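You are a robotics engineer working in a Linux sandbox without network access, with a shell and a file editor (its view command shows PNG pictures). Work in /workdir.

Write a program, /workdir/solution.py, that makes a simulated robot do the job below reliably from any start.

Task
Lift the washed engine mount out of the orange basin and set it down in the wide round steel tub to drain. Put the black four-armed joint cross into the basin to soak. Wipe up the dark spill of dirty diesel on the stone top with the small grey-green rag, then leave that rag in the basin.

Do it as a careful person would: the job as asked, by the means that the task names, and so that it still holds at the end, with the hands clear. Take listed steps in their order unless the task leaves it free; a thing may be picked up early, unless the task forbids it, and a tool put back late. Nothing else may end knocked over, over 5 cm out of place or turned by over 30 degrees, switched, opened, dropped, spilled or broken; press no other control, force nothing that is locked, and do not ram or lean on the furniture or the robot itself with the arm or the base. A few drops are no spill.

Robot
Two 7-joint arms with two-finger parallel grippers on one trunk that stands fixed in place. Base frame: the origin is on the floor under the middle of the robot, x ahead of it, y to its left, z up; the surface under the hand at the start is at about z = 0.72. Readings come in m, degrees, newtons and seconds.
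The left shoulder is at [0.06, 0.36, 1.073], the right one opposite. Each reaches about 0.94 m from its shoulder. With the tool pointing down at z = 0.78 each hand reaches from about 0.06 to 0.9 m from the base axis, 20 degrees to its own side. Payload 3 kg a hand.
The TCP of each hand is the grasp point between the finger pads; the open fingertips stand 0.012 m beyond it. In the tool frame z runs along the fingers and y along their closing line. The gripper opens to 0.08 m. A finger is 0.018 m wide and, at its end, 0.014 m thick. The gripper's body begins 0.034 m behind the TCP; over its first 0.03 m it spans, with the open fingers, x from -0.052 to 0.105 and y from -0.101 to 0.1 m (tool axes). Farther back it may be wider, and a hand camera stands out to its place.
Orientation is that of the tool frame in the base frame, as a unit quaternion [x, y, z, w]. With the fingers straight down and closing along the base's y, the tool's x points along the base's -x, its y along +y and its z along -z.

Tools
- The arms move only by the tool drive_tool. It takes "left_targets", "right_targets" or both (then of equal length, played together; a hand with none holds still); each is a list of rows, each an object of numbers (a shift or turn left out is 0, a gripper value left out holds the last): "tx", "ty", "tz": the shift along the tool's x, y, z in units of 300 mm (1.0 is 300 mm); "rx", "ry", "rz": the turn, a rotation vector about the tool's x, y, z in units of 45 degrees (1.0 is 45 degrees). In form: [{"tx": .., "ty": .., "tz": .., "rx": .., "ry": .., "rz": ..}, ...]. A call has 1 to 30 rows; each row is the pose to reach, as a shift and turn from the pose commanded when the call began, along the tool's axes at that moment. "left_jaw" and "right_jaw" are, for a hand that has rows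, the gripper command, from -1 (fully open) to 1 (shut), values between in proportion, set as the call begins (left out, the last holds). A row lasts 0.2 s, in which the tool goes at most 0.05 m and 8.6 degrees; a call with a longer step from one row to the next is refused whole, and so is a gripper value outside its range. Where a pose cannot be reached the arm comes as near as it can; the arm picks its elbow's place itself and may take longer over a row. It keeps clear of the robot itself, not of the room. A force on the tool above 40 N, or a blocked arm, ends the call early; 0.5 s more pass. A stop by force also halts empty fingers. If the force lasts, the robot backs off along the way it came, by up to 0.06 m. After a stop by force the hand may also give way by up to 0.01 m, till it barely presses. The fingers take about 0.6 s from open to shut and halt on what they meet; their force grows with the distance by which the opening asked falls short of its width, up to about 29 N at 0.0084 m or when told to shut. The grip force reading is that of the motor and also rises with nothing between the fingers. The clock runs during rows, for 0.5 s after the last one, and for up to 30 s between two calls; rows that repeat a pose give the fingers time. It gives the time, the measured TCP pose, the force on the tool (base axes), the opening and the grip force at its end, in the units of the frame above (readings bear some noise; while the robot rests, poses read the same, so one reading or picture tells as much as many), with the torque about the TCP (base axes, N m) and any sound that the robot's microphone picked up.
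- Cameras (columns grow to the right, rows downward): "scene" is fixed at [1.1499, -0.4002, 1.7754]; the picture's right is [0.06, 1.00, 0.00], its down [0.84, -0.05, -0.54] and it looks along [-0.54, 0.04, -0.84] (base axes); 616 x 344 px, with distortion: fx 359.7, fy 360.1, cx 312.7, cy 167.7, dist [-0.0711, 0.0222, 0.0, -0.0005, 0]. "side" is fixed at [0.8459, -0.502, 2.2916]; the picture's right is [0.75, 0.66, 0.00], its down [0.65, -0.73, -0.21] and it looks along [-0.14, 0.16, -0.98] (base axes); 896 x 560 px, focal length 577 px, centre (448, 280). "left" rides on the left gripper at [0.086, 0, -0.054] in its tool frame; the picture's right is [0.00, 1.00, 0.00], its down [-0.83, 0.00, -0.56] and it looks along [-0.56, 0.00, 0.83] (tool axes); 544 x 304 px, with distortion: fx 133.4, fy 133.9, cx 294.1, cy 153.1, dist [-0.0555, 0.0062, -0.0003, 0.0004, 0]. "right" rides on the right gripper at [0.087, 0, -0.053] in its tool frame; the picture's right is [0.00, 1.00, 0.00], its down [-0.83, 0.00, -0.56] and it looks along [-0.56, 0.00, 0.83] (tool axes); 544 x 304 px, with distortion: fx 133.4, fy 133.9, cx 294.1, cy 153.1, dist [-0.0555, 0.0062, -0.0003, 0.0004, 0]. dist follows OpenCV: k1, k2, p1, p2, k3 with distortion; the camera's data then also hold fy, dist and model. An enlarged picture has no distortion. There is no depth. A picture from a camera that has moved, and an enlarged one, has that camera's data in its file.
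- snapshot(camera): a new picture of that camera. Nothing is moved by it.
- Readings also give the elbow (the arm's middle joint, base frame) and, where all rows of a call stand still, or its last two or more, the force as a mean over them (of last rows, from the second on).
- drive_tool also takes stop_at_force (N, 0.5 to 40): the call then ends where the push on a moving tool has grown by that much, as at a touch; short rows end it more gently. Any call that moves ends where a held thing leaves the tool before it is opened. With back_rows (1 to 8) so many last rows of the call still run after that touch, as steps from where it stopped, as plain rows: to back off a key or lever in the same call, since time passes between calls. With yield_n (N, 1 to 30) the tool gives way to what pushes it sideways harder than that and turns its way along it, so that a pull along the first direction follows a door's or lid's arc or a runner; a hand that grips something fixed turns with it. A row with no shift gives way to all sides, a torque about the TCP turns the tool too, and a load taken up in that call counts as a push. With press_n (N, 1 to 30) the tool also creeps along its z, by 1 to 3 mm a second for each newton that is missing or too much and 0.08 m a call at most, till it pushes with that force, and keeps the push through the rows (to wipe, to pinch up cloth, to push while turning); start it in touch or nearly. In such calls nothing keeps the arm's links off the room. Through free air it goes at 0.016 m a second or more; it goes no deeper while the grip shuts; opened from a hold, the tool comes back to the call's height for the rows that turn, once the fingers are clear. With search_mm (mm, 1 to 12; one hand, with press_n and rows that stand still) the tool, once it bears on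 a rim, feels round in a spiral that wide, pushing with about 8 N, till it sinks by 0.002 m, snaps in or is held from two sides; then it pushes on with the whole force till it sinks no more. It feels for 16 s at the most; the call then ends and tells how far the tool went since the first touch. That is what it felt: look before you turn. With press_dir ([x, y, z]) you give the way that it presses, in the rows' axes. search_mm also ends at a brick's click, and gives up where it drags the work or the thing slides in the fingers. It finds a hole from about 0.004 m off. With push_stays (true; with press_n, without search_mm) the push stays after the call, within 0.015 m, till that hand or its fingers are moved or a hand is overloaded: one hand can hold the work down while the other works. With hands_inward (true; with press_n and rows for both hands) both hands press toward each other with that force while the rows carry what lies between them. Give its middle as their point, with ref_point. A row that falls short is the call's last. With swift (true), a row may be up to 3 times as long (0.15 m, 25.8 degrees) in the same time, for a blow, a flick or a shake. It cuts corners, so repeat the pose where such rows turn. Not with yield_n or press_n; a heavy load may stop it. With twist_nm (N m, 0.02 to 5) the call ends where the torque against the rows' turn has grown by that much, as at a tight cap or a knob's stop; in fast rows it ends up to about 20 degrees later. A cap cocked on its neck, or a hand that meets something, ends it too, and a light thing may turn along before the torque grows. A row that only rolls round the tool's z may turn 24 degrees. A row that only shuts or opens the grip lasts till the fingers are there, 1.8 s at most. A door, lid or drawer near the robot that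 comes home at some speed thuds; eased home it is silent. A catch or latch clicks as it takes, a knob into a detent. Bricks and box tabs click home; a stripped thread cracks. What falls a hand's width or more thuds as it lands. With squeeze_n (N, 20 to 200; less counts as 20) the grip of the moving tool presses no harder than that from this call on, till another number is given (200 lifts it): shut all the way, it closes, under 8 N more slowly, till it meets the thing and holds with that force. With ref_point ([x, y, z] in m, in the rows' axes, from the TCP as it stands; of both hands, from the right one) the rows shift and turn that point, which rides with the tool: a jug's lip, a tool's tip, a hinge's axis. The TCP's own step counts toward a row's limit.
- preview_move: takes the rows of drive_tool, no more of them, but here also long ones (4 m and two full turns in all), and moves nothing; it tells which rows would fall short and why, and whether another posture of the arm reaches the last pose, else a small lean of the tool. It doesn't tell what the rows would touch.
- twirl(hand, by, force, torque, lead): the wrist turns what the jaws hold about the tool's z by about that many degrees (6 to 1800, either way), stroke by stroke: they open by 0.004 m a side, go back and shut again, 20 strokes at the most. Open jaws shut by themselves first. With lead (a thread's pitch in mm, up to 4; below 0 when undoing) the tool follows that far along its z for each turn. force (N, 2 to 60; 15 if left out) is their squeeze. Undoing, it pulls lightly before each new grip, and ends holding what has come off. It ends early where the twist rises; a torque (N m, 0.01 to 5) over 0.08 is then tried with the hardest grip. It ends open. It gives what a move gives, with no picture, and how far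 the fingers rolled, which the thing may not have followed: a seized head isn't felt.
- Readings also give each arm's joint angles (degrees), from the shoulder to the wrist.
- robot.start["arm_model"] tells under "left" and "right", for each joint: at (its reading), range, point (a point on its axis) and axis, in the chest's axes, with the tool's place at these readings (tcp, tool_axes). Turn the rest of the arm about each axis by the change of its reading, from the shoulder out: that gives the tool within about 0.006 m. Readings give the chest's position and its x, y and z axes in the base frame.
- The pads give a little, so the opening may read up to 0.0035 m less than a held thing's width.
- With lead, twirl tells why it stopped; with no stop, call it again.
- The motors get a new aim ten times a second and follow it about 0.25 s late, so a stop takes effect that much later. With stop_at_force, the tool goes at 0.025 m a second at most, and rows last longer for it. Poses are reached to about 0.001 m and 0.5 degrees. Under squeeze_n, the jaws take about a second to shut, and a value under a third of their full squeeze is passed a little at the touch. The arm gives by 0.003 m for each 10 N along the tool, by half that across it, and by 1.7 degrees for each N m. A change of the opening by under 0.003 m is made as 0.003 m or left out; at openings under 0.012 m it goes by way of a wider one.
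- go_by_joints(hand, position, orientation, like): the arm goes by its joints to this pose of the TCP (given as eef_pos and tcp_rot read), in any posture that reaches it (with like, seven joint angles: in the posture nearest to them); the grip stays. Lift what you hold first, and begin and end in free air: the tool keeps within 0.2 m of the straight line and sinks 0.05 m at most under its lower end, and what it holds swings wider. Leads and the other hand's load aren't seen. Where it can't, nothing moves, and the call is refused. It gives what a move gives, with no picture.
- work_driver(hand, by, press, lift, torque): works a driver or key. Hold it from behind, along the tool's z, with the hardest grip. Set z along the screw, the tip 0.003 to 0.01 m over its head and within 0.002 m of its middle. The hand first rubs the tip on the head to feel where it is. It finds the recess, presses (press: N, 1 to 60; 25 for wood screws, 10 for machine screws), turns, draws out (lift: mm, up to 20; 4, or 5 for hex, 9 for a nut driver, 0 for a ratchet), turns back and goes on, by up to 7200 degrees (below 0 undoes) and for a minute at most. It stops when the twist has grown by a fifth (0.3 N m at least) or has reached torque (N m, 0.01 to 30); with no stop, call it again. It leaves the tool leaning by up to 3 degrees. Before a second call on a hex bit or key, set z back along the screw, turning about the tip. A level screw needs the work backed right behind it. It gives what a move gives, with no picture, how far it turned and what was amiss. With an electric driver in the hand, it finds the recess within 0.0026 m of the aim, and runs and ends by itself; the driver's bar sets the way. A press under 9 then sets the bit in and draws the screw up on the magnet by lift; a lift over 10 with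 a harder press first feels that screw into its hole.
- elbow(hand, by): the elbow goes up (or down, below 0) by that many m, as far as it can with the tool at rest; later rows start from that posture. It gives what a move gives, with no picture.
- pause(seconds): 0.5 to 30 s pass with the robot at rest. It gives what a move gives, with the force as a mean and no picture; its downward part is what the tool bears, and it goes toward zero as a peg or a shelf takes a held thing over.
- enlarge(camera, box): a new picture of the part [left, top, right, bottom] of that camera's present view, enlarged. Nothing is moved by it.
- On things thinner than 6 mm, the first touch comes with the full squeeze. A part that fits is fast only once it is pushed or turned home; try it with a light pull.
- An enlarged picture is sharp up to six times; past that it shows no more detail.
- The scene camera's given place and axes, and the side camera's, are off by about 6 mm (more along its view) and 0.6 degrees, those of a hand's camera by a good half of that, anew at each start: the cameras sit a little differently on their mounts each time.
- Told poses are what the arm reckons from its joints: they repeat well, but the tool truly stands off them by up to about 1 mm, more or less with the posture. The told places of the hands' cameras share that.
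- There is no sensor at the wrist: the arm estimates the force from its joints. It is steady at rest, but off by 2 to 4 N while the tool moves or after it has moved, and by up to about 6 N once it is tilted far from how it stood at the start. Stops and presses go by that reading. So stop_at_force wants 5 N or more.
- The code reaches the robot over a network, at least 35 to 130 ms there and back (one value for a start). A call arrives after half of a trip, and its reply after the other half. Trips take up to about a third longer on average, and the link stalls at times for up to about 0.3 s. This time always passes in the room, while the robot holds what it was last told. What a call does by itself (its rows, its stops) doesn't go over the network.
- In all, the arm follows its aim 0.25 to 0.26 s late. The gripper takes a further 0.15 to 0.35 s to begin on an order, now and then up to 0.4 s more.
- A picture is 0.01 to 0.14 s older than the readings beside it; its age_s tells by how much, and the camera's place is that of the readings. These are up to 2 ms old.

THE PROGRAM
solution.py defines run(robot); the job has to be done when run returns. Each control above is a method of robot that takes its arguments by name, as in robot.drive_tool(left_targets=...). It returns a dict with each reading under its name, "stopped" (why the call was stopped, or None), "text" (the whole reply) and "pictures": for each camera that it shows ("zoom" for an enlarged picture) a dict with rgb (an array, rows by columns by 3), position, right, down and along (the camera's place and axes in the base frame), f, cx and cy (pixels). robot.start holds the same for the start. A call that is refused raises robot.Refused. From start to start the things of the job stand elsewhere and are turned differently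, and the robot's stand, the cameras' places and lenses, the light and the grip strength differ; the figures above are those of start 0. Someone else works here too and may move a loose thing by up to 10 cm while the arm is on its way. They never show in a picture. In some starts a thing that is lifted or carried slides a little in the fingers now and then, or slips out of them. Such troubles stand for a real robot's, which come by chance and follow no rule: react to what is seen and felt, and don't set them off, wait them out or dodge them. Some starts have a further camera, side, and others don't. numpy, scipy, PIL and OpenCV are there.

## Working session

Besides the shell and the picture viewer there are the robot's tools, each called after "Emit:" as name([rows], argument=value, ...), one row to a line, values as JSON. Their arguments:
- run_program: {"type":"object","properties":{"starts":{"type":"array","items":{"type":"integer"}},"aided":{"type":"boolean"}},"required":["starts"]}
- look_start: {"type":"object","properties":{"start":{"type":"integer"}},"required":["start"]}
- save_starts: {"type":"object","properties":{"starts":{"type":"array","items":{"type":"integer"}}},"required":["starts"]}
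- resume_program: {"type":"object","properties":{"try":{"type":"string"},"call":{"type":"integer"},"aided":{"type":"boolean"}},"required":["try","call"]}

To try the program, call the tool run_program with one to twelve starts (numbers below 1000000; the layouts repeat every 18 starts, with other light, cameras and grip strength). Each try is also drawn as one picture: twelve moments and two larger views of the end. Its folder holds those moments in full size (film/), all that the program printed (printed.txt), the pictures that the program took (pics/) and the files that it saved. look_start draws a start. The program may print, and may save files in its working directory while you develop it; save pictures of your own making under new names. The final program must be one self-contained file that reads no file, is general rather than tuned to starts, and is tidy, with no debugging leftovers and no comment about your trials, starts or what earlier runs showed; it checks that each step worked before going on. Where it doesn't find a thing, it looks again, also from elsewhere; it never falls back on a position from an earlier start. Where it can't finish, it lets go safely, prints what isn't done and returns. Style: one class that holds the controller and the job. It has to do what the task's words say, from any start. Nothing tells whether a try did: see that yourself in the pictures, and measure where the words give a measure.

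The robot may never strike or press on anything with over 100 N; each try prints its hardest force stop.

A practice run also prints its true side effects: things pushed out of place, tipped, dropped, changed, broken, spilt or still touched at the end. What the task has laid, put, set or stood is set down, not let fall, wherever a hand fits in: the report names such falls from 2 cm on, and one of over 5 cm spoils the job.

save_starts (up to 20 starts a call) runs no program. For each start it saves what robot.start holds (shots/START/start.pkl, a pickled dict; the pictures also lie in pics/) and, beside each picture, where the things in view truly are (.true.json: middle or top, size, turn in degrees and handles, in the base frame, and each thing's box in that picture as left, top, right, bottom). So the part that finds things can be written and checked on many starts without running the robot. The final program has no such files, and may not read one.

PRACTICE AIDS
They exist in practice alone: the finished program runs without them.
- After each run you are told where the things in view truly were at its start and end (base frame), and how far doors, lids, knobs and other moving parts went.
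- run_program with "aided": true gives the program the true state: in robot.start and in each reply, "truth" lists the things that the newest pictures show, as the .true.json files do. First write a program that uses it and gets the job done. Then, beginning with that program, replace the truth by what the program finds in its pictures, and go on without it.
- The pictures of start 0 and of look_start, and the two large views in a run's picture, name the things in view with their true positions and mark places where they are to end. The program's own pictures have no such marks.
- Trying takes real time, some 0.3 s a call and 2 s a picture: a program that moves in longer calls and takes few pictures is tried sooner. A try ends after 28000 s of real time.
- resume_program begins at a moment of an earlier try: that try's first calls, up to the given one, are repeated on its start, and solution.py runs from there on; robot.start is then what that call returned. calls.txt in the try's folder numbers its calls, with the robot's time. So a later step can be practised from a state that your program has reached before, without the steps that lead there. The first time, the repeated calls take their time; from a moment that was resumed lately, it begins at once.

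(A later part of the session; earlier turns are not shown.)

```bash
cd /workdir; cat job.py
```

```text
"""Moves the engine mount to the tub, soaks the joint cross and wipes up the diesel spill."""
import itertools

import cv2
import numpy as np
from scipy.signal import fftconvolve
from scipy.spatial.transform import Rotation


class Job:
    """The right hand does the work; the left one stands aside and watches the spill.

    A pose is (x, y, z, yaw, tilt) of the TCP and a spot is (x, y, yaw) of a thing, in metres
    and degrees. With a positive tilt the hand leans back, toward its camera.
    """

    TOP = 0.72
    LOW = 0.80
    CLEAR = 0.96
    TRIES = 8
    SHOULDERS = {"left": (0.06, 0.36), "right": (0.06, -0.36)}
    REACH = (0.28, 0.72)
    AREA = ((0.60, -0.30), (0.34, 0.58))
    LOOKOUTS = [(x, y) for x in (0.48, 0.76) for y in (-0.65, -0.33, 0.0)]
    LEFT_LOOKOUTS = [(0.38, 0.32, 1.15, -45, 0), (0.55, 0.34, 1.15, -85, 0),
                     (0.28, 0.30, 1.25, -30, 10)]
    REST = (0.40, -0.45, 1.15, 0, 0)

    # Height of the rim, and radii of its two edges, of the floor inside and of the foot outside.
    VESSELS = {
        "basin": dict(rim=0.858, edges=(0.2095, 0.2205), floor=0.108, foot=0.15),
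        "tub": dict(rim=0.801, edges=(0.1465, 0.155), floor=0.128, foot=0.14),
    }
    # Height of the thing's visible face; TCP heights to look at it, to hover, to grip and to
    # carry it; openings of a good grip; the hand's turns from its axis and the hand's tilts.
    THINGS = {
        "mount": dict(face=0.862, look=1.035, hover=0.92, grip=0.835, carry=1.025,
                      width=(0.044, 0.056), turns=(0,), period=180, tilts=(0,)),
        "cross": dict(face=0.740, look=0.98, hover=0.80, grip=0.737, carry=0.96,
                      width=(0.040, 0.064), turns=(45, 33, 57), period=90,
                      tilts=(0, -10, 10, -20, 20)),
        "rag": dict(face=0.728, look=0.98, hover=0.80, grip=0.7338, carry=1.02,
                    width=(-1, 0.03), turns=(0, -20, 20, -45, 45, 90), period=180, tilts=(0, 15)),
    }
    # Boxes in the tool frame: a held cross, open fingers, body, camera, connector, flange.
    HAND = (((-0.038, 0.038), (-0.038, 0.038), (-0.010, 0.010)),
            ((-0.009, 0.009), (-0.056, 0.056), (-0.034, 0.012)),
            ((-0.028, 0.028), (-0.101, 0.101), (-0.140, -0.034)),
            ((0.028, 0.105), (-0.020, 0.020), (-0.096, -0.034)),
            ((-0.055, -0.028), (-0.012, 0.012), (-0.096, -0.034)),
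            ((-0.045, 0.045), (-0.022, 0.022), (-0.170, -0.100)))

    def __init__(self, robot):
        self.robot = robot
        self.state = dict(robot.start)
        self.cameras = dict(robot.start["pictures"])
        self.fixed_cameras = [name for name in self.cameras if name not in self.SHOULDERS]
        self.hand_points = [
            np.array(list(itertools.product(*[
                np.linspace(low, high, 2 + int((high - low) / 0.015)) for low, high in box])))
            for box in self.HAND]
        self.stone = {}
        self.vessels = {}
        self.places = {}
        self.first_seen = {}
        self.spill_views = {}
        self.vacated = None
        self.held = None
        self.picked_at = None

    # ------------------------------------------------------------------ geometry

    @staticmethod
    def wrap(angle, period=360):
        return (angle + period / 2) % period - period / 2

    @staticmethod
    def heading(yaw):
        return np.array([np.cos(np.radians(yaw)), np.sin(np.radians(yaw))])

    @staticmethod
    def apart(a, b):
        return float(np.hypot(a[0] - b[0], a[1] - b[1]))

    @staticmethod
    def rotation(pose):
        return Rotation.from_euler("ZY", [pose[3], 180 - pose[4]], degrees=True)

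    def at_height(self, pose, z):
        """The pose slid along the fingers to that height."""
        back = (z - pose[2]) * np.tan(np.radians(pose[4])) * self.heading(pose[3])
        return np.array([pose[0] - back[0], pose[1] - back[1], z, pose[3], pose[4]])

    def upright(self, pose, z):
        """The upright pose at that height over a pose, or as near to it as the arm can fold."""
        arm = pose[:2] - self.SHOULDERS["right"]
        arm *= max(1, self.REACH[0] / np.linalg.norm(arm))
        return np.array([*(self.SHOULDERS["right"] + arm), z, pose[3], 0])

    def rise(self, pose, z):
        """The way up from a pose: off the top along the fingers, then straightening."""
        low = self.at_height(pose, max(pose[2], self.LOW))
        return [low, self.upright(low, z)]

    def wrist_yaw(self, point, yaw, hand="right"):
        """The same yaw, counted from the middle of the wrist's range at that point."""
        x, y = np.subtract(point[:2], self.SHOULDERS[hand])
        middle = np.degrees(np.arctan2(y, x)) + 45
        return middle + self.wrap(yaw - middle)

    @staticmethod
    def trace(way, step, turn):
        """Poses along the way, about a step and a turn apart; the first one is left out."""
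        poses = []
        for a, b in zip(np.array(way[:-1], float), np.array(way[1:], float)):
            parts = max(np.linalg.norm((b - a)[:3]) / step, np.linalg.norm((b - a)[3:]) / turn)
            count = max(1, int(np.ceil(parts - 0.15)))
            poses += [a + (b - a) * (i + 1) / count for i in range(count)]
        return poses

    def clearance(self, way):
        """The least room that each box of the hand has; last, that of the folding arm."""
        poses = [way[0], *self.trace(way, 0.015, 10)]
        frames = [(np.array(pose[:3]), self.rotation(pose).as_matrix().T) for pose in poses]
        room = []
        for index, box in enumerate(self.hand_points):
            points = np.concatenate([origin + box @ axes for origin, axes in frames])
            z = points[:, 2]
            gaps = [z - self.TOP] if index > 1 else []
            for name, centre in self.vessels.items():
                size = self.VESSELS[name]
                lip = size["rim"] - 0.015
                radius = np.linalg.norm(points[:, :2] - centre, axis=1)
                inner = np.interp(z, (self.TOP, size["rim"]), (size["floor"], size["edges"][0]))
                outer = np.interp(z, (self.TOP, lip), (size["foot"], size["edges"][1]))
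                side = np.maximum(inner - radius, radius - outer)
                above = np.hypot(np.maximum(side, 0), z - size["rim"])
                gaps.append(np.where(z > size["rim"], above, side))
            room.append(np.min(gaps))
        wrists = [origin - 0.21 * axes[2] for origin, axes in frames]
        fold = min(self.apart(wrist, self.SHOULDERS["right"]) for wrist in wrists) - 0.24
        return np.array([*room, fold])

    def room(self, point):
        """How far a point lies outside the nearest rim."""
        return min(self.apart(point, centre) - self.VESSELS[name]["edges"][1]
                   for name, centre in self.vessels.items())

    def inside(self, name, point):
        return self.apart(point, self.vessels[name]) < self.VESSELS[name]["floor"]

    # -------------------------------------------------------------------- motion

    def frame(self, hand):
        return (np.array(self.state[hand + "_eef_pos"]),
                Rotation.from_quat(self.state[hand + "_tcp_rot"]))

    def pose(self, hand="right"):
        position, rotation = self.frame(hand)
        axes = rotation.as_matrix()
        yaw = np.degrees(np.arctan2(-axes[0, 1], axes[1, 1]))
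        tilt = np.degrees(np.arctan2(axes[:2, 2] @ self.heading(yaw), -axes[2, 2]))
        return np.array([*position, self.wrist_yaw(position, yaw, hand), tilt])

    def rows(self, poses, hand="right"):
        position, rotation = self.frame(hand)
        rows = []
        for pose in poses:
            shift = rotation.inv().apply(pose[:3] - position) / 0.3
            turn = np.degrees((rotation.inv() * self.rotation(pose)).as_rotvec()) / 45
            rows.append(dict(zip(("tx", "ty", "tz", "rx", "ry", "rz"),
                                 map(float, [*shift, *turn]))))
        return rows

    def drive(self, *way, hand="right", step=0.04, **options):
        """Moves through the poses; returns why the robot stopped early, or None."""
        while len(way):
            poses = self.trace([self.pose(hand), *way], step, 7)
            rows = {hand + "_targets": self.rows(poses[:30], hand)}
            self.state.update(self.robot.drive_tool(**rows, **options))
            if self.state["stopped"]:
                if "left the tool" in self.state["stopped"]:
                    self.lose()
                return self.state["stopped"]
            if np.linalg.norm(self.pose(hand)[:3] - poses[:30][-1][:3]) > 0.03:
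                return "the arm fell short"
            way = poses[30:]
        return None

    def route(self, goal):
        """The way to a goal in free air that first leaves the things on the top."""
        here = self.pose()
        level = min(goal[2], self.CLEAR)
        return [goal] if here[2] > level - 0.01 else [*self.rise(here, level), goal]

    def travel(self, goal):
        """Goes to a goal; where the arm is too folded or stretched, it eases that first."""
        for _ in range(3):
            stop = self.drive(*self.route(goal))
            if not stop:
                return
            arm = self.pose()[:2] - self.SHOULDERS["right"]
            ease = 0.04 * arm / np.linalg.norm(arm) * np.sign(0.5 - np.linalg.norm(arm))
            self.drive(self.pose() + (*ease, 0.02, 0, 0), step=0.005, stop_at_force=10)
        raise RuntimeError("the hand could not move freely: " + stop)

    def reachable(self, way):
        for step in (0.03, 0.05, 0.1, 0.2):
            poses = self.trace([self.pose(), *self.route(way[0]), *way[1:]], step, 200 * step)
            if len(poses) <= 30:
                break
        try:
            reply = self.robot.preview_move(right_targets=self.rows(poses))
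        except self.robot.Refused:
            return False
        return "fall short" not in reply["text"]

    def choose(self, options, least=0.003, load=False):
        """Of (penalty, way) options, the reachable way that leaves the hand the most room."""
        ranked = []
        for penalty, way in options:
            room = self.clearance(way)
            turn = abs(way[0][3] - self.pose()[3])
            if room[1:].min() > least:
                squeeze = np.maximum(0.035 - room[0 if load else 1:], 0) / 0.01
                ranked.append(((squeeze ** 2).sum() + penalty + turn / 360, way))
        ranked.sort(key=lambda option: option[0])
        return next((way for _, way in ranked[:60] if self.reachable(way)), None)

    def set_jaws(self, opening):
        jaw = float(np.clip(1 - opening / 0.04, -1, 1))
        for _ in range(3):
            self.state.update(self.robot.drive_tool(right_targets=[{"tx": 0.0}] * 4, right_jaw=jaw))
            if not self.state["stopped"]:
                return

    def touch_down(self, lowest, force):
        """Creeps toward the pose until a touch that a second push confirms."""
        for _ in range(5):
            before = self.pose()[2]
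            stop = self.drive(lowest, step=0.002, stop_at_force=force)
            z = self.pose()[2]
            if not stop or "left the tool" in stop or before - z < 0.003 or z < lowest[2] + 0.012:
                return

    # -------------------------------------------------------------------- seeing

    @staticmethod
    def project(pic, points):
        """Picture columns and rows of base-frame points, and their depth."""
        rays = np.asarray(points, float) - pic["position"]
        depth = np.maximum(rays @ pic["along"], 1e-3)
        x, y = rays @ pic["right"] / depth, rays @ pic["down"] / depth
        if pic.get("dist") is not None:
            k1, k2, p1, p2, k3 = pic["dist"]
            r = np.minimum(x * x + y * y, 9.0)
            scale = 1 + r * (k1 + r * (k2 + r * k3))
            x, y = (x * scale + 2 * p1 * x * y + p2 * (r + 2 * x * x),
                    y * scale + 2 * p2 * x * y + p1 * (r + 2 * y * y))
        return pic["cx"] + pic["f"] * x, pic["cy"] + pic.get("fy", pic["f"]) * y, depth

    def look(self, camera, centre=None, half=0.0, z=TOP):
        """A new picture, enlarged on a level rectangle if one is given."""
        view = dict(self.cameras[camera])
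        notes = dict(camera=camera)
        if camera in self.SHOULDERS:
            position, rotation = self.frame(camera)
            change = rotation * Rotation.from_quat(self.robot.start[camera + "_tcp_rot"]).inv()
            offset = np.subtract(view["position"], self.robot.start[camera + "_eef_pos"])
            view["position"] = position + change.apply(offset)
            view.update({key: change.apply(view[key]) for key in ("right", "down", "along")})
            notes["hand"] = (position, rotation.as_matrix(), self.state[camera + "_opening"])
        if centre is not None:
            corners = [[*(centre[:2] + np.multiply(half, signs)), z]
                       for signs in itertools.product((-1, 0, 1), repeat=2)]
            u, v, _ = self.project(view, corners)
            height, width = view["rgb"].shape[:2]
            box = np.clip([u.min(), v.min(), u.max(), v.max()], 0, [width, height] * 2)
            if min(box[2:] - box[:2]) > 12:
                reply = self.robot.enlarge(camera=camera, box=[int(edge) for edge in box])
                return dict(reply["pictures"]["zoom"], **notes)
        return dict(self.robot.snapshot(camera=camera)["pictures"][camera], **notes)

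    @staticmethod
    def grid(centre, half, cell):
        counts = np.round(np.broadcast_to(half, 2) / cell)
        lines = [centre[i] + cell * np.arange(-counts[i], counts[i] + 1) for i in (0, 1)]
        return np.stack(np.meshgrid(*lines, indexing="ij"), -1)

    def plan_view(self, pic, grid, z):
        """The picture laid flat on a level grid, and which of the cells it really shows."""
        points = np.dstack([grid, np.full(grid.shape[:2], z)])
        u, v, depth = self.project(pic, points)
        height, width = pic["rgb"].shape[:2]
        seen = (depth > 0.02) & (u > 1) & (u < width - 1) & (v > 1) & (v < height - 1)
        if "hand" in pic:
            position, axes, opening = pic["hand"]
            eye, rays = (pic["position"] - position) @ axes, (points - pic["position"]) @ axes
            passing = eye + rays * ((0.009 - eye[0]) / np.minimum(rays[..., :1], -1e-6))
            beside = abs(passing[..., 1]) > 0.4 * opening - 0.002
            seen &= passing[..., 2] > np.where(beside, 0.015, -0.02)
        rgb = pic["rgb"].astype(np.float32)
        if seen.any():
            pixels = pic["f"] * (grid[1, 0, 0] - grid[0, 0, 0]) / np.median(depth[seen])
            if pixels > 1.3:
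                rgb = cv2.GaussianBlur(rgb, (0, 0), 0.4 * pixels)
        flat = cv2.remap(rgb, np.float32(u - 0.5), np.float32(v - 0.5), cv2.INTER_LINEAR,
                         borderMode=cv2.BORDER_REPLICATE)
        return flat, seen

    def bare_top(self, pic, grid):
        """The cells of the top that no vessel covers or hides."""
< truncated lines 313-568 >
... = self.look(camera, centre, half)
                    spill = self.find_spill(pic, centre, half)
                    if spill is not None and all(self.apart(spill, other) < 0.06
                                                 for other in self.spill_views.values()):
                        self.spill_views[camera] = spill
                    if self.places.get("rag") is None:
                        self.places["rag"] = self.find_rag(pic, centre, half)
            if self.spill_views:
                self.places["spill"] = next(iter(self.spill_views.values()))
                return

    def measure_spill(self):
        """Looks at the spill from near by, and aslant, as from above it mirrors the lamps."""
        guess = self.places["spill"]
        for back in (0.16, 0.08):
            self.travel(self.over(guess, 1.0, back))
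            spill = self.find_spill(self.look("right", guess, 0.12), guess, 0.06)
            if spill is not None:
                self.places["spill"] = spill
                return

    # ------------------------------------------------------------------- handling

    def lose(self):
        """Notes that the held thing has left the fingers, about where the hand is."""
        if self.held:
            self.places[self.held] = self.pose()[:2]
        self.held = None

    def still_held(self):
        opening = self.state["right_opening"]
        if self.held == "rag" and opening < 0.001:
            below = self.pose()[:3] - (0, 0, 0.03)
            cloth, _ = self.rag_cells(self.look("right"), self.grid(below, 0.02, 0.002), below[2])
            if cloth.mean() < 0.1:
                self.lose()
        elif self.held != "rag" and (opening < 0.008 or self.state["right_finger_force"] < 4):
            self.lose()
        return self.held is not None

    def carry(self, *way, step=0.025):
        """Moves the held thing through free air; False if it has slipped out."""
        for poses in (way, way[-1:]):
            stop = self.drive(*poses, step=step)
            if not self.still_held():
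                return False
            if not stop:
                return True
        raise RuntimeError(f"the {self.held} could not be carried: {stop}")

    def approach(self, thing, point, yaw, tilt):
        """The poses from which to look at the thing, to hover over it and to grip it."""
        size = self.THINGS[thing]
        z = size["grip"] + 0.0001 * abs(tilt)
        grip = np.array([*point[:2], z, self.wrist_yaw(point, yaw), tilt])
        hover = self.at_height(grip, size["hover"])
        return [self.upright(hover, size["look"]), hover, grip]

    def slides(self, spot):
        """Ways to take the cross by a pin and slide it off the vessels, but not to the edge."""
        def ease(shift):
            point = spot[:2] + shift[:2]
            return min(self.room(point), self.apart(point, self.SHOULDERS["right"]) - 0.24)

        nearest = min(self.first_seen["cross"][0] - spot[0], -0.02)
        shifts = [np.array([*(0.06 * self.heading(yaw)), 0, 0, 0]) for yaw in range(0, 360, 20)]
        shifts = sorted((shift for shift in shifts if shift[0] > nearest), key=ease, reverse=True)
        for side, turn, tilt, out in itertools.product(
                spot[2] + np.arange(0, 360, 90), (0, 18, -18, 35, -35, 180, 160, 200),
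                (*self.THINGS["cross"]["tilts"], 5, -30), (0.038, 0.045, 0.051)):
            way = self.approach("cross", spot[:2] - out * self.heading(side), side + turn, tilt)
            if self.clearance(way[1:])[1:].min() > 0:
                awkward = (self.wrap(turn, 180) / 15) ** 2 + abs(tilt) / 10 + (out - 0.038) / 0.003
                for rank, shift in enumerate(shifts[:4]):
                    end = way[2] + shift
                    yield rank + awkward, [*way, end, *self.rise(end, self.CLEAR)]

    def plan_grip(self, thing, spot):
        """An approach with room to spare; else one that slides the cross out, or a tight one."""
        size = self.THINGS[thing]
        options = [(abs(turn - size["turns"][0]) / 12 + abs(tilt) / 10,
                    self.approach(thing, spot, spot[2] + turn + side, tilt))
                   for turn, side, tilt in itertools.product(
                       size["turns"], range(0, 360, size["period"]), size["tilts"])]
        way = self.choose(options, least=0.01, load=thing == "cross")
        if way is None and thing == "cross":
            way = self.choose(self.slides(spot))
        return way or self.choose(options)

    def close_on(self, thing, grip):
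        """Sinks round the thing and shuts the fingers; False if they meet something early."""
        if not self.drive(grip + (0, 0, 0.005, 0, 0), step=0.003, stop_at_force=8):
            self.drive(grip, step=0.0015, stop_at_force=6)
        if self.pose()[2] > grip[2] + (0.02 if thing == "rag" else 0.005):
            return False
        self.set_jaws(0)
        return True

    def lift(self):
        """Raises the held thing; the cross, which tumbles, first comes in from the top's edge."""
        start = end = self.at_height(self.pose(), self.pose()[2] + 0.018)
        if self.held == "cross":
            ends = [start + (*(length * self.heading(yaw)), 0, 0, 0)
                    for length in (0.10, 0.07, 0.04) for yaw in range(-60, 61, 20)]
            ends = [pose for pose in ends
                    if self.room(pose) > 0.1 and self.clearance([start, pose])[1:].min() > 0.005]
            end = max(ends, key=tuple, default=start)
        return self.carry(start, end, *self.rise(end, self.THINGS[self.held]["carry"]), step=0.02)

    def fetch(self, thing):
        """Finds a thing, grips it and lifts it, as often as it is moved or slips out."""
        size = self.THINGS[thing]
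        doubted = None
        for _ in range(2 * self.TRIES):
            self.set_jaws(0.08)
            spot = self.locate(thing)
            way = self.plan_grip(thing, spot)
            if way:
                self.travel(way[0])
                spot = self.sight(thing, spot, 0.03)
                way = None if spot is None else self.plan_grip(thing, spot)
            if not way:
                continue
            look, hover, grip, *slide = way
            self.travel(look)
            if self.drive(hover, step=0.03):
                continue
            if doubted is None or self.apart(spot, doubted) > 0.01:
                near = self.sight(thing, spot, 0.03, lenient=True)
                if near is None or self.apart(near, spot) > 0.012:
                    doubted = spot
                    continue
            if slide:
                self.set_jaws(0.05)
            if not self.close_on(thing, grip):
                continue
            if slide:
                self.drive(slide[0], step=0.005, stop_at_force=20)
                self.places[thing] = spot[:2] + self.pose()[:2] - grip[:2]
            elif size["width"][0] < self.state["right_opening"] < size["width"][1]:
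                self.held, self.picked_at = thing, grip
                if self.lift():
                    return spot
        raise RuntimeError(f"the {thing} could not be picked up")

    def lower(self, rest):
        """Lowers the held thing till it stands; False if it is lost or meets something early."""
        sag, force = (0.05, 12) if self.held == "mount" else (0.09, 6)
        early = self.drive(self.at_height(rest, rest[2] + 0.045), step=0.005, stop_at_force=10)
        if not self.still_held() or early and self.pose()[2] > rest[2] + sag:
            return False
        self.touch_down(rest - (0, 0, 0.008, 0, 0), force)
        return self.held is not None

    def release(self):
        self.set_jaws(self.state["right_opening"] + (0.04 if self.held == "rag" else 0.018))
        self.lose()

    def deliver(self, thing, vessel, offsets, rest_z):
        """Takes a held thing to the first reachable offset from a vessel's middle and leaves it."""
        carry_z = self.THINGS[thing]["carry"]
        for _ in range(self.TRIES):
            options = []
            for (rank, offset), yaw in itertools.product(enumerate(offsets), (0, 45, -45, 90)):
                rest = np.array([*(self.vessels[vessel] + offset), rest_z, yaw, 0])
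                options.append((rank + abs(yaw) / 20, [self.at_height(rest, carry_z), rest]))
            way = self.choose(options)
            if way is None:
                raise RuntimeError(f"the hand cannot reach into the {vessel}")
            if not self.carry(way[0]):
                return False
            if self.vessel_moved(vessel):
                continue
            if self.lower(way[1]) and not self.vessel_moved(vessel):
                self.release()
                self.travel(self.over(way[1], self.THINGS[thing]["look"]))
                spot = self.sight(thing, way[1], 0.06)
                return spot is not None and self.inside(vessel, spot)
            if not self.held or not self.carry(self.at_height(self.pose(), carry_z)):
                return False
        raise RuntimeError(f"something is in the way of the {thing} in the {vessel}")

    # -------------------------------------------------------------------- the job

    def survey(self):
        self.locate_spill()
        pics = [self.cameras[camera] for camera in ("scene", "left", "right")]
        for name in self.VESSELS:
            self.locate_vessel(name, pics)

    def free_spot(self, distance):
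        """An offset in the basin along the strip that the mount has left, toward the middle."""
        offset, along = self.vacated[:2], self.heading(self.vacated[2])
        return offset + distance * along * (1 if offset @ along < 0 else -1)

    def move_mount(self):
        self.places["mount"] = self.vessels["basin"]
        for _ in range(self.TRIES):
            spot = self.fetch("mount")
            if self.vacated is None:
                self.vacated = spot - (*self.vessels["basin"], 0)
            inward = self.SHOULDERS["right"] - self.vessels["tub"]
            offsets = [inward / np.linalg.norm(inward) * d for d in (0, 0.02, 0.04, 0.055)]
            if self.deliver("mount", "tub", offsets, self.THINGS["mount"]["grip"]):
                return
        raise RuntimeError("the mount would not stay in the tub")

    def soak_cross(self):
        for _ in range(self.TRIES):
            self.fetch("cross")
            if self.deliver("cross", "basin", [self.free_spot(-0.012)], 0.741):
                return
        raise RuntimeError("the cross would not stay in the basin")

    def strokes(self, centre, yaw, z):
        """Back-and-forth passes over a point, along the fingers' closing line."""
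        return [[np.array([*(centre + lane * self.heading(yaw) + side * self.heading(yaw + 90)),
                           z, yaw, 0]) for side in (0.04, -0.04, 0)]
                for lane in (-0.014, 0.014, 0)]

    def rub(self, centre):
        """Lays the held rag on the spill and rubs it about under the fingertips."""
        size = self.THINGS["rag"]
        options = []
        for yaw in range(-60, 181, 15):
            rest = np.array([*centre, size["grip"] + 0.002, yaw, 0])
            passes = itertools.chain(*self.strokes(centre, yaw, rest[2]))
            options.append((0, [self.at_height(rest, size["carry"]), rest, *passes]))
        way = self.choose(options)
        if way is None:
            raise RuntimeError("the hand has no room over the spill")
        if not self.carry(way[0], step=0.04) or not self.lower(way[1]):
            return
        self.release()
        self.drive(self.at_height(way[1], size["hover"] + 0.03), step=0.02)
        spot = self.sight("rag", centre, 0.05)
        if spot is None:
            return
        rest = np.array([*spot[:2], *way[1][2:]])
        self.set_jaws(0.012)
        self.drive(self.at_height(rest, rest[2] + 0.035), step=0.02)
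        self.touch_down(rest - (0, 0, 0.005, 0, 0), 6)
        for index in range(10):
            stroke = self.strokes(centre, rest[3], self.pose()[2])[index % 3]
            if self.drive(*stroke, step=0.008, press_n=5):
                break
        self.places["rag"] = self.pose()[:2]
        self.drive(self.at_height(self.pose(), size["hover"]), step=0.015)

    def spill_left(self):
        """Holds the rag aside; gives the film that is left, as offsets from the spill's middle."""
        if not self.held:
            self.fetch("rag")
        for aside in (self.vessels["basin"], self.REST):
            goal = self.over(aside, self.THINGS["rag"]["carry"])
            if not self.held or not self.carry(goal, step=0.04):
                self.travel(goal)
            pics = [(self.look(camera, seen, 0.11), seen)
                    for camera, seen in self.spill_views.items()]
            films = [self.residue(pic, seen) - seen for pic, seen in pics
                     if self.unobstructed(pic, seen)]
            if films:
                return max(films, key=len)
        raise RuntimeError("the spill's place is hidden from the cameras")

    def wipe_spill(self):
        if not self.spill_views:
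            raise RuntimeError("the spill is nowhere to be seen")
        self.measure_spill()
        centre = self.places["spill"]
        for attempt in range(self.TRIES // 2):
            if not self.held:
                self.fetch("rag")
            self.rub(centre)
            film = self.spill_left()
            if len(film) < (5 if attempt == 0 else 25):
                return
            centre = self.places["spill"] + 0.7 * film.mean(0)
        print("Not done: some of the spill would not come off.")

    def leave_rag(self):
        for _ in range(self.TRIES):
            if not self.held:
                self.fetch("rag")
            if self.deliver("rag", "basin", [self.free_spot(0.06)], 0.764):
                return
        raise RuntimeError("the rag would not stay in the basin")

    def withdraw(self):
        """Puts back whatever is still in the fingers and takes the hand clear."""
        if self.held:
            if self.carry(self.upright(self.picked_at, self.THINGS[self.held]["carry"])):
                self.lower(self.picked_at)
        self.set_jaws(0.08)
        self.travel(self.REST)

    def work(self):
        steps = [("set the engine mount down in the tub", self.move_mount),
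                 ("put the joint cross into the basin", self.soak_cross),
                 ("wipe up the spill", self.wipe_spill),
                 ("leave the rag in the basin", self.leave_rag)]
        try:
            self.survey()
            while steps:
                steps[0][1]()
                steps.pop(0)
        except (RuntimeError, self.robot.Refused) as reason:
            print(f"Stopped, as {reason}. Not done: {'; '.join(name for name, _ in steps)}.")
        try:
            self.withdraw()
        except (RuntimeError, self.robot.Refused) as reason:
            print(f"The hand could not be taken clear, as {reason}.")


def run(robot):
    Job(robot).work()
```

```bash
cd /workdir; sed -n 310,572p job.py
```

```text
    def bare_top(self, pic, grid):
        """The cells of the top that no vessel covers or hides."""
        bare = np.ones(grid.shape[:2], bool)
        eye = np.asarray(pic["position"])
        for name, centre in self.vessels.items():
            size = self.VESSELS[name]
            for z, radius in ((self.TOP, size["foot"]), (size["rim"], size["edges"][1])):
                crossing = grid + (eye[:2] - grid) * (z - self.TOP) / (eye[2] - self.TOP)
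                bare &= np.linalg.norm(crossing - centre, axis=2) > radius + 0.01
        return bare

    def unobstructed(self, pic, point):
        """Whether the working arm stands clear of the camera's view of a point on the top."""
        tcp = self.pose()[:3]
        arm = self.trace([tcp, tcp + (0, 0, 0.25), self.state["right_elbow"]], 0.03, 1)
        ray = np.array([*point, self.TOP]) - pic["position"]
        gaps = np.linalg.norm(np.cross(np.array(arm) - pic["position"], ray), axis=1)
        return gaps.min() > 0.15 * np.linalg.norm(ray)

    @staticmethod
    def edge_field(rgb, seen):
        """Edge directions as complex numbers of the doubled angle, near 1 in size at an edge."""
        level = cv2.GaussianBlur(np.log(rgb + 20), (0, 0), 0.7)
        along_x, along_y = np.gradient(level, axis=(0, 1))
        slope = along_x + 1j * along_y
        field = (slope ** 2).mean(2) / ((abs(slope) ** 2).mean(2) + 0.04 ** 2)
        return field * cv2.erode(np.uint8(seen), np.ones((5, 5), np.uint8))

    @staticmethod
    def best_match(grid, centre, half, scores):
        """The highest score within the searched rectangle and its spot; scores: (yaw, map)."""
        outside = (abs(grid - centre[:2]) > half).any(2)
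        best = (-1.0, None)
        for yaw, score in scores:
            score = np.where(outside, -1, score)
            cell = np.unravel_index(score.argmax(), score.shape)
            if score[cell] > best[0]:
                best = (score[cell], np.array([*grid[cell], yaw]))
        return best

    def find_vessel(self, name, pics, centre, half, cell=0.002):
        """Matches the two edges of the rim; several cameras may disagree by two cells."""
        size = self.VESSELS[name]
        grid = self.grid(centre, np.add(half, 0.23), cell)
        local = self.grid((0, 0), 0.23, cell) @ [1, 1j]
        ring = sum(np.maximum(1 - abs(abs(local) - radius) / cell, 0) for radius in size["edges"])
        ring = ring / ring.sum() * np.exp(-2j * np.angle(local))
        total = 0
        for pic in pics:
            field = self.edge_field(*self.plan_view(pic, grid, size["rim"]))
            score = fftconvolve(field, ring, "same").real
            if len(pics) > 1:
                score = 0.85 * cv2.dilate(score, np.ones((5, 5))) + 0.15 * cv2.blur(score, (5, 5))
            total = total + score / len(pics)
        score, spot = self.best_match(grid, centre, half, [(0, total)])
        return spot[:2] if score > 0.3 else None

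    def find_mount(self, pic, centre, half, lenient=False):
        """Matches the top edges of the two plates, 0.128 m long and 0.044 m apart.

        They are lighter than the rubber between them and than the basin round them.
        """
        grid = self.grid(centre, np.max(half) + 0.085, 0.001)
        rgb, seen = self.plan_view(pic, grid, self.THINGS["mount"]["face"])
        basin = np.linalg.norm(grid - self.vessels["basin"], axis=2) < 0.26
        layers = np.float32(np.dstack([np.log(rgb.min(2) + 15), seen, basin]))
        shape, middle = seen.shape, seen.shape[0] // 2
        length = np.zeros((1, 161), np.float32)
        length[0, 17:144], length[0, :15], length[0, -15:] = 1 / 127, -1 / 127, -1 / 127

        def match(yaw):
            turn = cv2.getRotationMatrix2D((middle, middle), 90 - yaw, 1)
            level, shown, dark = cv2.split(cv2.warpAffine(layers, turn, shape))
            level = cv2.blur(level, (5, 3))
            shown = cv2.erode(np.uint8(shown > 0.99), np.ones((13, 5), np.uint8))
            bars = []
            for side in (1, -1):
                inward, outward = (level - np.roll(level, side * by, 0) for by in (-5, 5))
                steps = np.array([inward, np.where(dark > 0.5, outward, abs(outward))])
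                ridge = np.clip(steps.min(0) / 0.4, -0.3, 1) + np.clip(steps / 0.5, -0.5, 1).mean(0)
                bar = cv2.filter2D(0.5 * shown * ridge, -1, length, borderType=cv2.BORDER_CONSTANT)
                bars.append(np.roll(bar, side * 22, 0))
            return cv2.warpAffine(0.5 * (np.min(bars, 0) + np.mean(bars, 0)), turn, shape,
                                  flags=cv2.INTER_LINEAR | cv2.WARP_INVERSE_MAP)

        score, spot = self.best_match(grid, centre, half,
                                      ((yaw, match(yaw)) for yaw in range(0, 180, 3)))
        return spot if score > (0.25 if lenient else 0.42) else None

    def find_cross(self, pic, centre, half, lenient=False):
        """Matches the shading of a four-armed body and the streaks along its polished pins."""
        cell = 0.001 if np.max(half) < 0.16 else 0.0015
        grid = self.grid(centre, np.add(half, 0.06), cell)
        rgb, seen = self.plan_view(pic, grid, self.THINGS["cross"]["face"])
        field = self.edge_field(rgb, seen)
        level = cv2.GaussianBlur(np.log(rgb.mean(2) + 15), (0, 0), 0.001 / cell)
        local = self.grid((0, 0), 0.056, cell) @ [1, 1j]
        disc = (abs(local) < 0.054) / (abs(local) < 0.054).sum()
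        variance = fftconvolve(level ** 2, disc, "same") - fftconvolve(level, disc, "same") ** 2
        spread = np.sqrt(np.maximum(variance, 0) + 0.12 ** 2)
        shown = fftconvolve(seen, disc, "same") > (0.6 if lenient else 0.85)
        soaking = np.linalg.norm(grid - self.vessels["basin"], axis=2) < 0.11

        def likeness(pattern):
            pattern = pattern - (pattern * disc).sum()
            pattern /= np.sqrt((pattern ** 2 * disc).sum())
            return fftconvolve(level, pattern * disc, "same") / spread

        def match(yaw):
            turn = np.exp(1j * np.radians(yaw))
            across, out = np.sort(np.abs([(local / turn).real, (local / turn).imag]), axis=0)
            body = (across < 0.012) & (out < 0.031) | (abs(local) < 0.023)
            pins = (across < 0.011) & (out >= 0.031) & (out < 0.049)
            gleam = (across < 0.005) & (out > 0.032) & (out < 0.046)
            shadow = -0.8 * np.clip((0.040 - abs(local)) / 0.018, 0, 1)
            shade = likeness(np.select([gleam, pins, body], [0.3, -0.6, -1.0], shadow))
            if soaking.any():
                lighter = likeness(np.select([gleam, pins, body], [1.0, 0.5, 0.5], 0.0))
                shade = np.where(soaking, np.maximum(shade, lighter), shade)
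            streaks = []
            for arm in turn * np.array([1, 1j, -1, -1j]):
                pin = (abs((local / arm).real - 0.039) < 0.006) & (abs((local / arm).imag) < 0.009)
                streaks.append(fftconvolve(-(field / arm ** 2).real, pin / pin.sum(), "same"))
            streaks = np.sort(streaks, axis=0)
            return shown * (0.5 * shade + 0.25 * (streaks.mean(0) + streaks[:2].mean(0)))

        score, spot = self.best_match(grid, centre, half,
                                      ((yaw, match(yaw)) for yaw in range(0, 90, 5)))
        return spot if score > (0.3 if lenient else 0.43) else None

    def tints(self, pic, grid, z):
        """How much greener and warmer than the stone each cell is, and where that can be told."""
        rgb, seen = self.plan_view(pic, grid, z)
        seen &= cv2.blur(np.float32(rgb.max(2) > 247), (5, 5)) < 0.1
        red, green, blue = np.log(cv2.GaussianBlur(rgb, (0, 0), 1.3) + 8).transpose(2, 0, 1)
        tints = np.dstack([green - (red + blue) / 2, red - blue, (red + green + blue) / 3])
        stone = seen & self.bare_top(pic, grid)
        if stone.sum() > 8000 or pic["camera"] not in self.stone and stone.any():
            self.stone[pic["camera"]] = np.median(tints[stone], axis=0)
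        greener, warmer, lighter = (tints - self.stone.get(pic["camera"], 0)).transpose(2, 0, 1)
        return greener, warmer, seen & (lighter > -0.8)

    def rag_cells(self, pic, grid, z):
        greener, warmer, clear = self.tints(pic, grid, z)
        return clear & (greener > 0.02) & (greener < 0.075) & (warmer > 0.035), warmer

    @staticmethod
    def patches(mask, grid, centre, half):
        """The solid patches of a mask that lie in the searched rectangle, largest first."""
        disc = cv2.getStructuringElement(cv2.MORPH_ELLIPSE, (7, 7))
        count, labels = cv2.connectedComponents(cv2.morphologyEx(
            cv2.morphologyEx(np.uint8(mask), cv2.MORPH_CLOSE, np.ones((3, 3))),
            cv2.MORPH_OPEN, disc))
        found = sorted((labels == i for i in range(1, count)), key=np.sum, reverse=True)
        return [patch for patch in found if 250 < patch.sum() < 8000
                and (abs(grid[patch].mean(0) - centre[:2]) <= half).all()]

    def find_rag(self, pic, centre, half, lenient=False):
        """A yellowish green patch: a point of cloth near its middle, and its long axis."""
        grid = self.grid(centre, np.add(half, 0.09), 0.002)
        mask, warmer = self.rag_cells(pic, grid, self.THINGS["rag"]["face"])
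        for patch in self.patches(mask, grid, centre, np.add(half, 0.01 * lenient)):
            if warmer[patch].mean() > 0.055:
                offsets = (grid[patch] - grid[patch].mean(0)) @ [1, 1j]
                depth = cv2.distanceTransform(np.uint8(patch), cv2.DIST_L2, 3)[patch]
                middle = np.where(depth >= min(4, depth.max()), abs(offsets), 1).argmin()
                return np.array([*grid[patch][middle], np.angle((offsets ** 2).sum(), True) / 2])
        return None

    def find_spill(self, pic, centre, half):
        """The middle of a green patch on the top that is no warmer than the stone."""
        grid = self.grid(centre, np.add(half, 0.06), 0.002)
        greener, warmer, clear = self.tints(pic, grid, self.TOP)
        mask = clear & self.bare_top(pic, grid) & (greener > 0.018)
        for patch in self.patches(mask, grid, centre, half):
            if warmer[patch].mean() < 0.04 and greener[patch].mean() > 0.025:
                return grid[patch].mean(0)
        return None

    def residue(self, pic, centre):
        """The cells round the spill's place that still show a film of diesel."""
        grid = self.grid(centre, 0.11, 0.002)
        greener, warmer, clear = self.tints(pic, grid, self.TOP)
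        near = np.linalg.norm(grid - centre, axis=2) < 0.07
        film = clear & near & self.bare_top(pic, grid) & (greener - 0.08 * warmer > 0.013)
        return grid[cv2.morphologyEx(np.uint8(film), cv2.MORPH_OPEN, np.ones((3, 3))) > 0]

    # ------------------------------------------------------------------ searching

    def over(self, point, z, back=0.0):
        """The pose over a point, or as near to it as the arm comfortably gets."""
        arm = np.subtract(point[:2], (back, 0)) - self.SHOULDERS["right"]
        reach = np.linalg.norm(arm)
        return [*(self.SHOULDERS["right"] + arm / reach * np.clip(reach, *self.REACH)), z, 0, 0]

    def views(self, near):
        """Pictures of the work area from one place after another, with what each covers."""
        for centre in sorted(self.LOOKOUTS, key=lambda c: (c[0], self.apart(c, near))):
            self.travel(self.over(centre, 1.12, back=0.06))
            yield self.look("right", centre, (0.22, 0.25)), centre, (0.21, 0.22)
        self.travel(self.over(self.REST, 1.2))
        for camera in ["left", *self.fixed_cameras]:
            yield (self.look(camera, *self.AREA), *self.AREA)

    def sight(self, thing, near, half, **options):
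        """Looks for a thing near a point with the working hand's camera."""
        find = {"mount": self.find_mount, "cross": self.find_cross, "rag": self.find_rag}[thing]
        pic = self.look("right", near, half + 0.075, self.THINGS[thing]["face"])
        spot = find(pic, near, half, **options)
        if spot is not None:
            self.places[thing] = spot
            self.first_seen.setdefault(thing, spot)
        return spot

    def locate(self, thing):
        """The thing's spot as seen from right above it; first where it was last known."""
        find = {"mount": self.find_mount, "cross": self.find_cross, "rag": self.find_rag}[thing]
        last = self.places.get(thing)
        guesses = (find(*view) for view in self.views(self.pose() if last is None else last))
        for guess in itertools.chain([last], guesses):
            if guess is not None:
                self.travel(self.over(guess, self.THINGS[thing]["look"]))
                spot = self.sight(thing, guess, 0.12)
                if spot is not None:
                    return spot
        raise RuntimeError(f"the {thing} is nowhere to be seen")

    def locate_vessel(self, name, pics):
        """Finds a vessel in the pictures or from elsewhere, and measures it from above."""
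        guesses = (self.find_vessel(name, [pic], centre, np.add(half, 0.1), 0.004)
                   for pic, centre, half in self.views(self.pose()))
        for guess in itertools.chain([self.find_vessel(name, pics, *self.AREA, 0.004)], guesses):
            if guess is not None:
                self.travel(self.over(guess, 1.2, back=0.13))
                centre = self.find_vessel(name, [self.look("right")], guess, 0.12)
                if centre is not None:
                    self.vessels[name] = centre
                    return
        raise RuntimeError(f"the {name} is nowhere to be seen")

    def vessel_moved(self, name):
        """Looks whether a vessel has been moved, and notes its new place."""
        pics = [self.look(camera) for camera in ("scene", "left")]
        centre = self.find_vessel(name, pics, self.vessels[name], 0.13, 0.004)
        if centre is None or self.apart(centre, self.vessels[name]) < 0.035:
            return False
        self.vessels[name] = centre
        return True

    def locate_spill(self):
        """Parks the left hand where it sees the spill, and notes who else sees it."""
        for lookout in self.LEFT_LOOKOUTS:
            if self.drive(lookout, hand="left"):
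                continue
            for camera, (centre, half) in itertools.product(
                    ["left", *self.fixed_cameras], [((0.48, -0.08), 0.22), self.AREA]):
                if camera not in self.spill_views:
                    pic = self.look(camera, centre, half)
                    spill = self.find_spill(pic, centre, half)
                    if spill is not None and all(self.apart(spill, other) < 0.06
                                                 for other in self.spill_views.values()):
                        self.spill_views[camera] = spill
```

```bash
cd /workdir; cut -c1-230 runs/034_start4011/log.txt | head -110; ls runs/034_start4011 runs/034_start4005
```

```text
> locate_spill  
  drive [0.380,0.320,1.150,-45,0] hand=left -> None | t=3.1 p=[0.377,-0.446,1.091,0.229,0.114] F=[0.3, 1.4, 0.0] o=0.08 g=0.0
  find_spill <pic left> [0.480,-0.080] 0.220  -> [0.401,-0.074]
  find_rag <pic left> [0.480,-0.080] 0.220  -> [0.422,0.074,25.893]
  find_spill <pic scene> [0.480,-0.080] 0.220  -> [0.382,-0.055]
  find_spill <pic side> [0.480,-0.080] 0.220  -> [0.388,-0.071]
< locate_spill  -> None
best_match  -> [0.736,[0.696,-0.468,0.]]
find_vessel basin [<pic None>,<pic None>,<pic None>] [0.600,-0.300] [0.340,0.580] 0.004  -> [0.696,-0.468]
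drive [0.566,-0.468,1.200,0,0]  -> None | t=5.2 p=[0.566,-0.468,1.2,0.229,-0.] F=[-0.6, -1.0, 1.1] o=0.08 g=0.1
best_match  -> [0.696,[0.704,-0.466,0.]]
find_vessel basin [<pic right>] [0.696,-0.468] 0.120  -> [0.704,-0.466]
best_match  -> [0.659,[0.824,-0.076,0.]]
find_vessel tub [<pic None>,<pic None>,<pic None>] [0.600,-0.300] [0.340,0.580] 0.004  -> [0.824,-0.076]
drive [0.694,-0.076,1.200,0,0]  -> None | t=8.1 p=[0.695,-0.077,1.201,-0.23,-0.23] F=[0.7, -1.9, -0.3] o=0.08 g=0.1
best_match  -> [0.760,[0.828,-0.076,0.]]
find_vessel tub [<pic right>] [0.824,-0.076] 0.120  -> [0.828,-0.076]
> move_mount  
  > fetch mount 
    set_jaws 0.080  -> None | t=9.6 p=[0.696,-0.077,1.201,-0.115,-0.23] F=[-0.6, 0.2, 1.2] o=0.08 g=0.1
    > locate mount 
      drive [0.704,-0.466,1.035,0,0]  -> None | t=12.3 p=[0.704,-0.466,1.036,0.,-0.115] F=[-1.0, 0.1, -1.3] o=0.08 g=0.0
      best_match  -> [0.763,[0.735,-0.472,120.]]
      find_mount <pic right> [0.704,-0.466] 0.120  -> [0.735,-0.472,120.]
    < locate  -> [0.735,-0.472,120.]
    reachable  -> True
    choose  -> [[0.735,-0.472,1.035,-60.,0.],[0.735,-0.472,0.92,-60.,0.],[0.735,-0.472,0.835,-60.,0.]]
    drive [0.735,-0.472,1.035,-60.,0.]  -> None | t=15.7 p=[0.735,-0.472,1.035,-60.511,0.437] F=[-0.4, 1.1, 1.2] o=0.08 g=0.1
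    best_match  -> [0.865,[0.735,-0.468,120.]]
    find_mount <pic right> [0.735,-0.472,120.] 0.030  -> [0.735,-0.468,120.]
    reachable  -> True
    choose  -> [[0.735,-0.468,1.035,-60.,0.],[0.735,-0.468,0.92,-60.,0.],[0.735,-0.468,0.835,-60.,0.]]
    drive [0.735,-0.468,1.035,-60.,0.]  -> None | t=17.0 p=[0.735,-0.468,1.036,-59.746,-0.099] F=[-0.4, -0.7, -0.3] o=0.08 g=0.1
    drive [0.735,-0.468,0.92,-60.,0.] step=0.030 -> None | t=18.4 p=[0.734,-0.469,0.92,-59.746,-0.156] F=[0.2, 0.2, -0.1] o=0.08 g=0.0
    best_match  -> [0.792,[0.735,-0.47,120.]]
    find_mount <pic right> [0.735,-0.468,120.] 0.030 lenient=True -> [0.735,-0.47,120.]
    drive [0.735,-0.468,0.84,-60.,0.] step=0.003 stop_at_force=8 -> None | t=24.7 p=[0.735,-0.468,0.839,-60.158,0.099] F=[0.2, 0.1, 0.4] o=0.08 g=0.1
    drive [0.735,-0.468,0.835,-60.,0.] step=0.002 stop_at_force=6 -> None | t=25.9 p=[0.735,-0.467,0.835,-60.158,0.057] F=[0.6, -1.3, -0.1] o=0.08 g=0.1
    set_jaws 0  -> None | t=27.7 p=[0.734,-0.469,0.835,-59.902,0.099] F=[-2.6, -1.3, 0.2] o=0.05 g=23.2
    drive [0.734,-0.468,0.853,-59.902,0.099] [0.734,-0.468,0.853,-59.902,0.099] [0.734,-0.468,0.853,-59.902,0.099] [0.734,-0.468,1.025,-59.902,0.] step=0.020 -> stopped in row 12 (right hand): the held thing left the tool; the com
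    still_held   -> False
    set_jaws 0.080  -> None | t=32.6 p=[0.736,-0.468,1.005,-60.101,-0.099] F=[0.8, 0.4, 0.4] o=0.08 g=0.1
    > locate mount 
      drive [0.736,-0.468,1.035,0,0]  -> None | t=35.0 p=[0.736,-0.467,1.035,0.344,-0.344] F=[0.0, -0.8, 0.8] o=0.08 g=0.1
      best_match  -> [0.447,[0.693,-0.412,93.]]
      find_mount <pic right> [0.736,-0.468] 0.120  -> [0.693,-0.412,93.]
    < locate  -> [0.693,-0.412,93.]
    reachable  -> True
    choose  -> [[0.693,-0.412,1.035,-87.,0.],[0.693,-0.412,0.92,-87.,0.],[0.693,-0.412,0.835,-87.,0.]]
    drive [0.693,-0.412,1.035,-87.,0.]  -> None | t=39.2 p=[0.693,-0.412,1.035,-87.407,0.083] F=[0.4, -0.1, -0.3] o=0.08 g=0.0
    best_match  -> [0.480,[0.693,-0.382,93.]]
    find_mount <pic right> [0.693,-0.412,93.] 0.030  -> [0.693,-0.382,93.]
    reachable  -> False
    reachable  -> True
    choose  -> [[0.693,-0.382,1.035,-87.,0.],[0.693,-0.382,0.92,-87.,0.],[0.693,-0.382,0.835,-87.,0.]]
    drive [0.693,-0.382,1.035,-87.,0.]  -> None | t=40.6 p=[0.693,-0.382,1.035,-87.,0.083] F=[-0.6, 0.4, 0.4] o=0.08 g=0.0
    drive [0.693,-0.382,0.92,-87.,0.] step=0.030 -> None | t=41.9 p=[0.694,-0.381,0.921,-86.921,0.083] F=[0.3, -1.4, -0.6] o=0.08 g=0.0
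    best_match  -> [0.246,[0.694,-0.406,96.]]
    find_mount <pic right> [0.693,-0.382,93.] 0.030 lenient=True -> None
    set_jaws 0.080  -> None | t=43.7 p=[0.693,-0.381,0.921,-86.921,0.083] F=[-0.1, -1.6, -1.3] o=0.08 g=0.1
    > locate mount 
      drive [0.693,-0.381,0.921,-86.921,0.083] [0.693,-0.381,0.96,-86.921,0.] [0.693,-0.382,1.035,0,0]  -> None | t=47.3 p=[0.693,-0.382,1.035,-0.,0.] F=[2.6, -0.7, -1.7] o=0.08 g=0.1
      best_match  -> [0.408,[0.689,-0.42,84.]]
      find_mount <pic right> [0.693,-0.382,93.] 0.120  -> None
      drive [0.420,-0.330,1.120,0,0]  -> None | t=51.2 p=[0.421,-0.33,1.12,-0.229,0.] F=[0.3, -1.8, -2.2] o=0.08 g=0.0
      best_match  -> [0.287,[0.331,-0.349,87.]]
      find_mount <pic right> [0.480,-0.330] [0.210,0.220]  -> None
      drive [0.420,-0.650,1.120,0,0]  -> None | t=56.3 p=[0.421,-0.649,1.119,0.115,0.] F=[-0.3, -1.2, 0.0] o=0.08 g=0.1
      best_match  -> [0.291,[0.324,-0.465,153.]]
      find_mount <pic right> [0.480,-0.650] [0.210,0.220]  -> None
      drive [0.420,0.000,1.120,0,0]  -> None | t=63.1 p=[0.418,-0.001,1.122,0.115,0.115] F=[-0.1, 0.6, -1.1] o=0.08 g=0.0
      best_match  -> [0.294,[0.553,0.191,99.]]
      find_mount <pic right> [0.480,0.000] [0.210,0.220]  -> None
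      drive [0.700,-0.330,1.120,0,0]  -> None | t=68.9 p=[0.7,-0.329,1.119,0.115,-0.] F=[-0.6, 0.3, 0.1] o=0.08 g=0.2
      best_match  -> [0.366,[0.691,-0.383,87.]]
      find_mount <pic right> [0.760,-0.330] [0.210,0.220]  -> None
      drive [0.700,-0.650,1.120,0,0]  -> None | t=73.3 p=[0.699,-0.65,1.119,-0.344,-0.115] F=[-0.3, -1.1, -1.2] o=0.08 g=0.0
      best_match  -> [0.314,[0.693,-0.43,90.]]
      find_mount <pic right> [0.760,-0.650] [0.210,0.220]  -> None
      drive [0.688,-0.007,1.120,0,0]  -> None | t=78.9 p=[0.685,-0.006,1.121,0.,0.] F=[-0.1, -0.2, -1.3] o=0.08 g=0.1
      best_match  -> [0.459,[0.758,0.205,138.]]
      find_mount <pic right> [0.760,0.000] [0.210,0.220]  -> [0.758,0.205,138.]
      drive [0.620,0.093,1.035,0,0]  -> None | t=82.0 p=[0.62,0.093,1.036,-0.,0.115] F=[-1.0, -1.0, -0.8] o=0.08 g=0.0
      best_match  -> [0.461,[0.718,0.222,141.]]
      find_mount <pic right> [0.758,0.205,138.] 0.120  -> [0.718,0.222,141.]
    < locate  -> [0.718,0.222,141.]
    reachable  -> False
    reachable  -> False
    choose  -> None
    reachable  -> False
    reachable  -> False
    choose  -> None
    set_jaws 0.080  -> None | t=84.5 p=[0.619,0.093,1.035,0.115,0.] F=[0.5, -0.8, 0.7] o=0.08 g=0.1
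    > locate mount 
      drive [0.599,0.117,1.035,0,0]  -> None | t=85.3 p=[0.6,0.116,1.035,0.,0.] F=[0.3, -1.3, 1.7] o=0.08 g=0.1
      best_match  -> [0.454,[0.709,0.235,132.]]
      find_mount <pic right> [0.718,0.222,141.] 0.120  -> [0.709,0.235,132.]
    < locate  -> [0.709,0.235,132.]
    reachable  -> False
    reachable  -> False
    choose  -> None
    reachable  -> False
    reachable  -> False
    choose  -> None
    set_jaws 0.080  -> None | t=88.4 p=[0.6,0.116,1.035,0.115,0.] F=[-0.4, -0.4, 0.2] o=0.08 g=0.1
    > locate mount 
      drive [0.591,0.127,1.035,0,0]  -> None | t=89.2 p=[0.591,0.127,1.034,0.,0.] F=[-0.7, -0.6, -0.7] o=0.08 g=0.1
      best_match  -> [0.458,[0.705,0.238,132.]]
      find_mount <pic right> [0.709,0.235,132.] 0.120  -> [0.705,0.238,132.]
    < locate  -> [0.705,0.238,132.]
runs/034_start4005:
calls.txt
film
film.png
log.txt
pics
printed.txt
solution.py
spill_end.png

runs/034_start4011:
calls.txt
film
film.png
log.txt
pics
printed.txt
solution.py
spill_end.png
```

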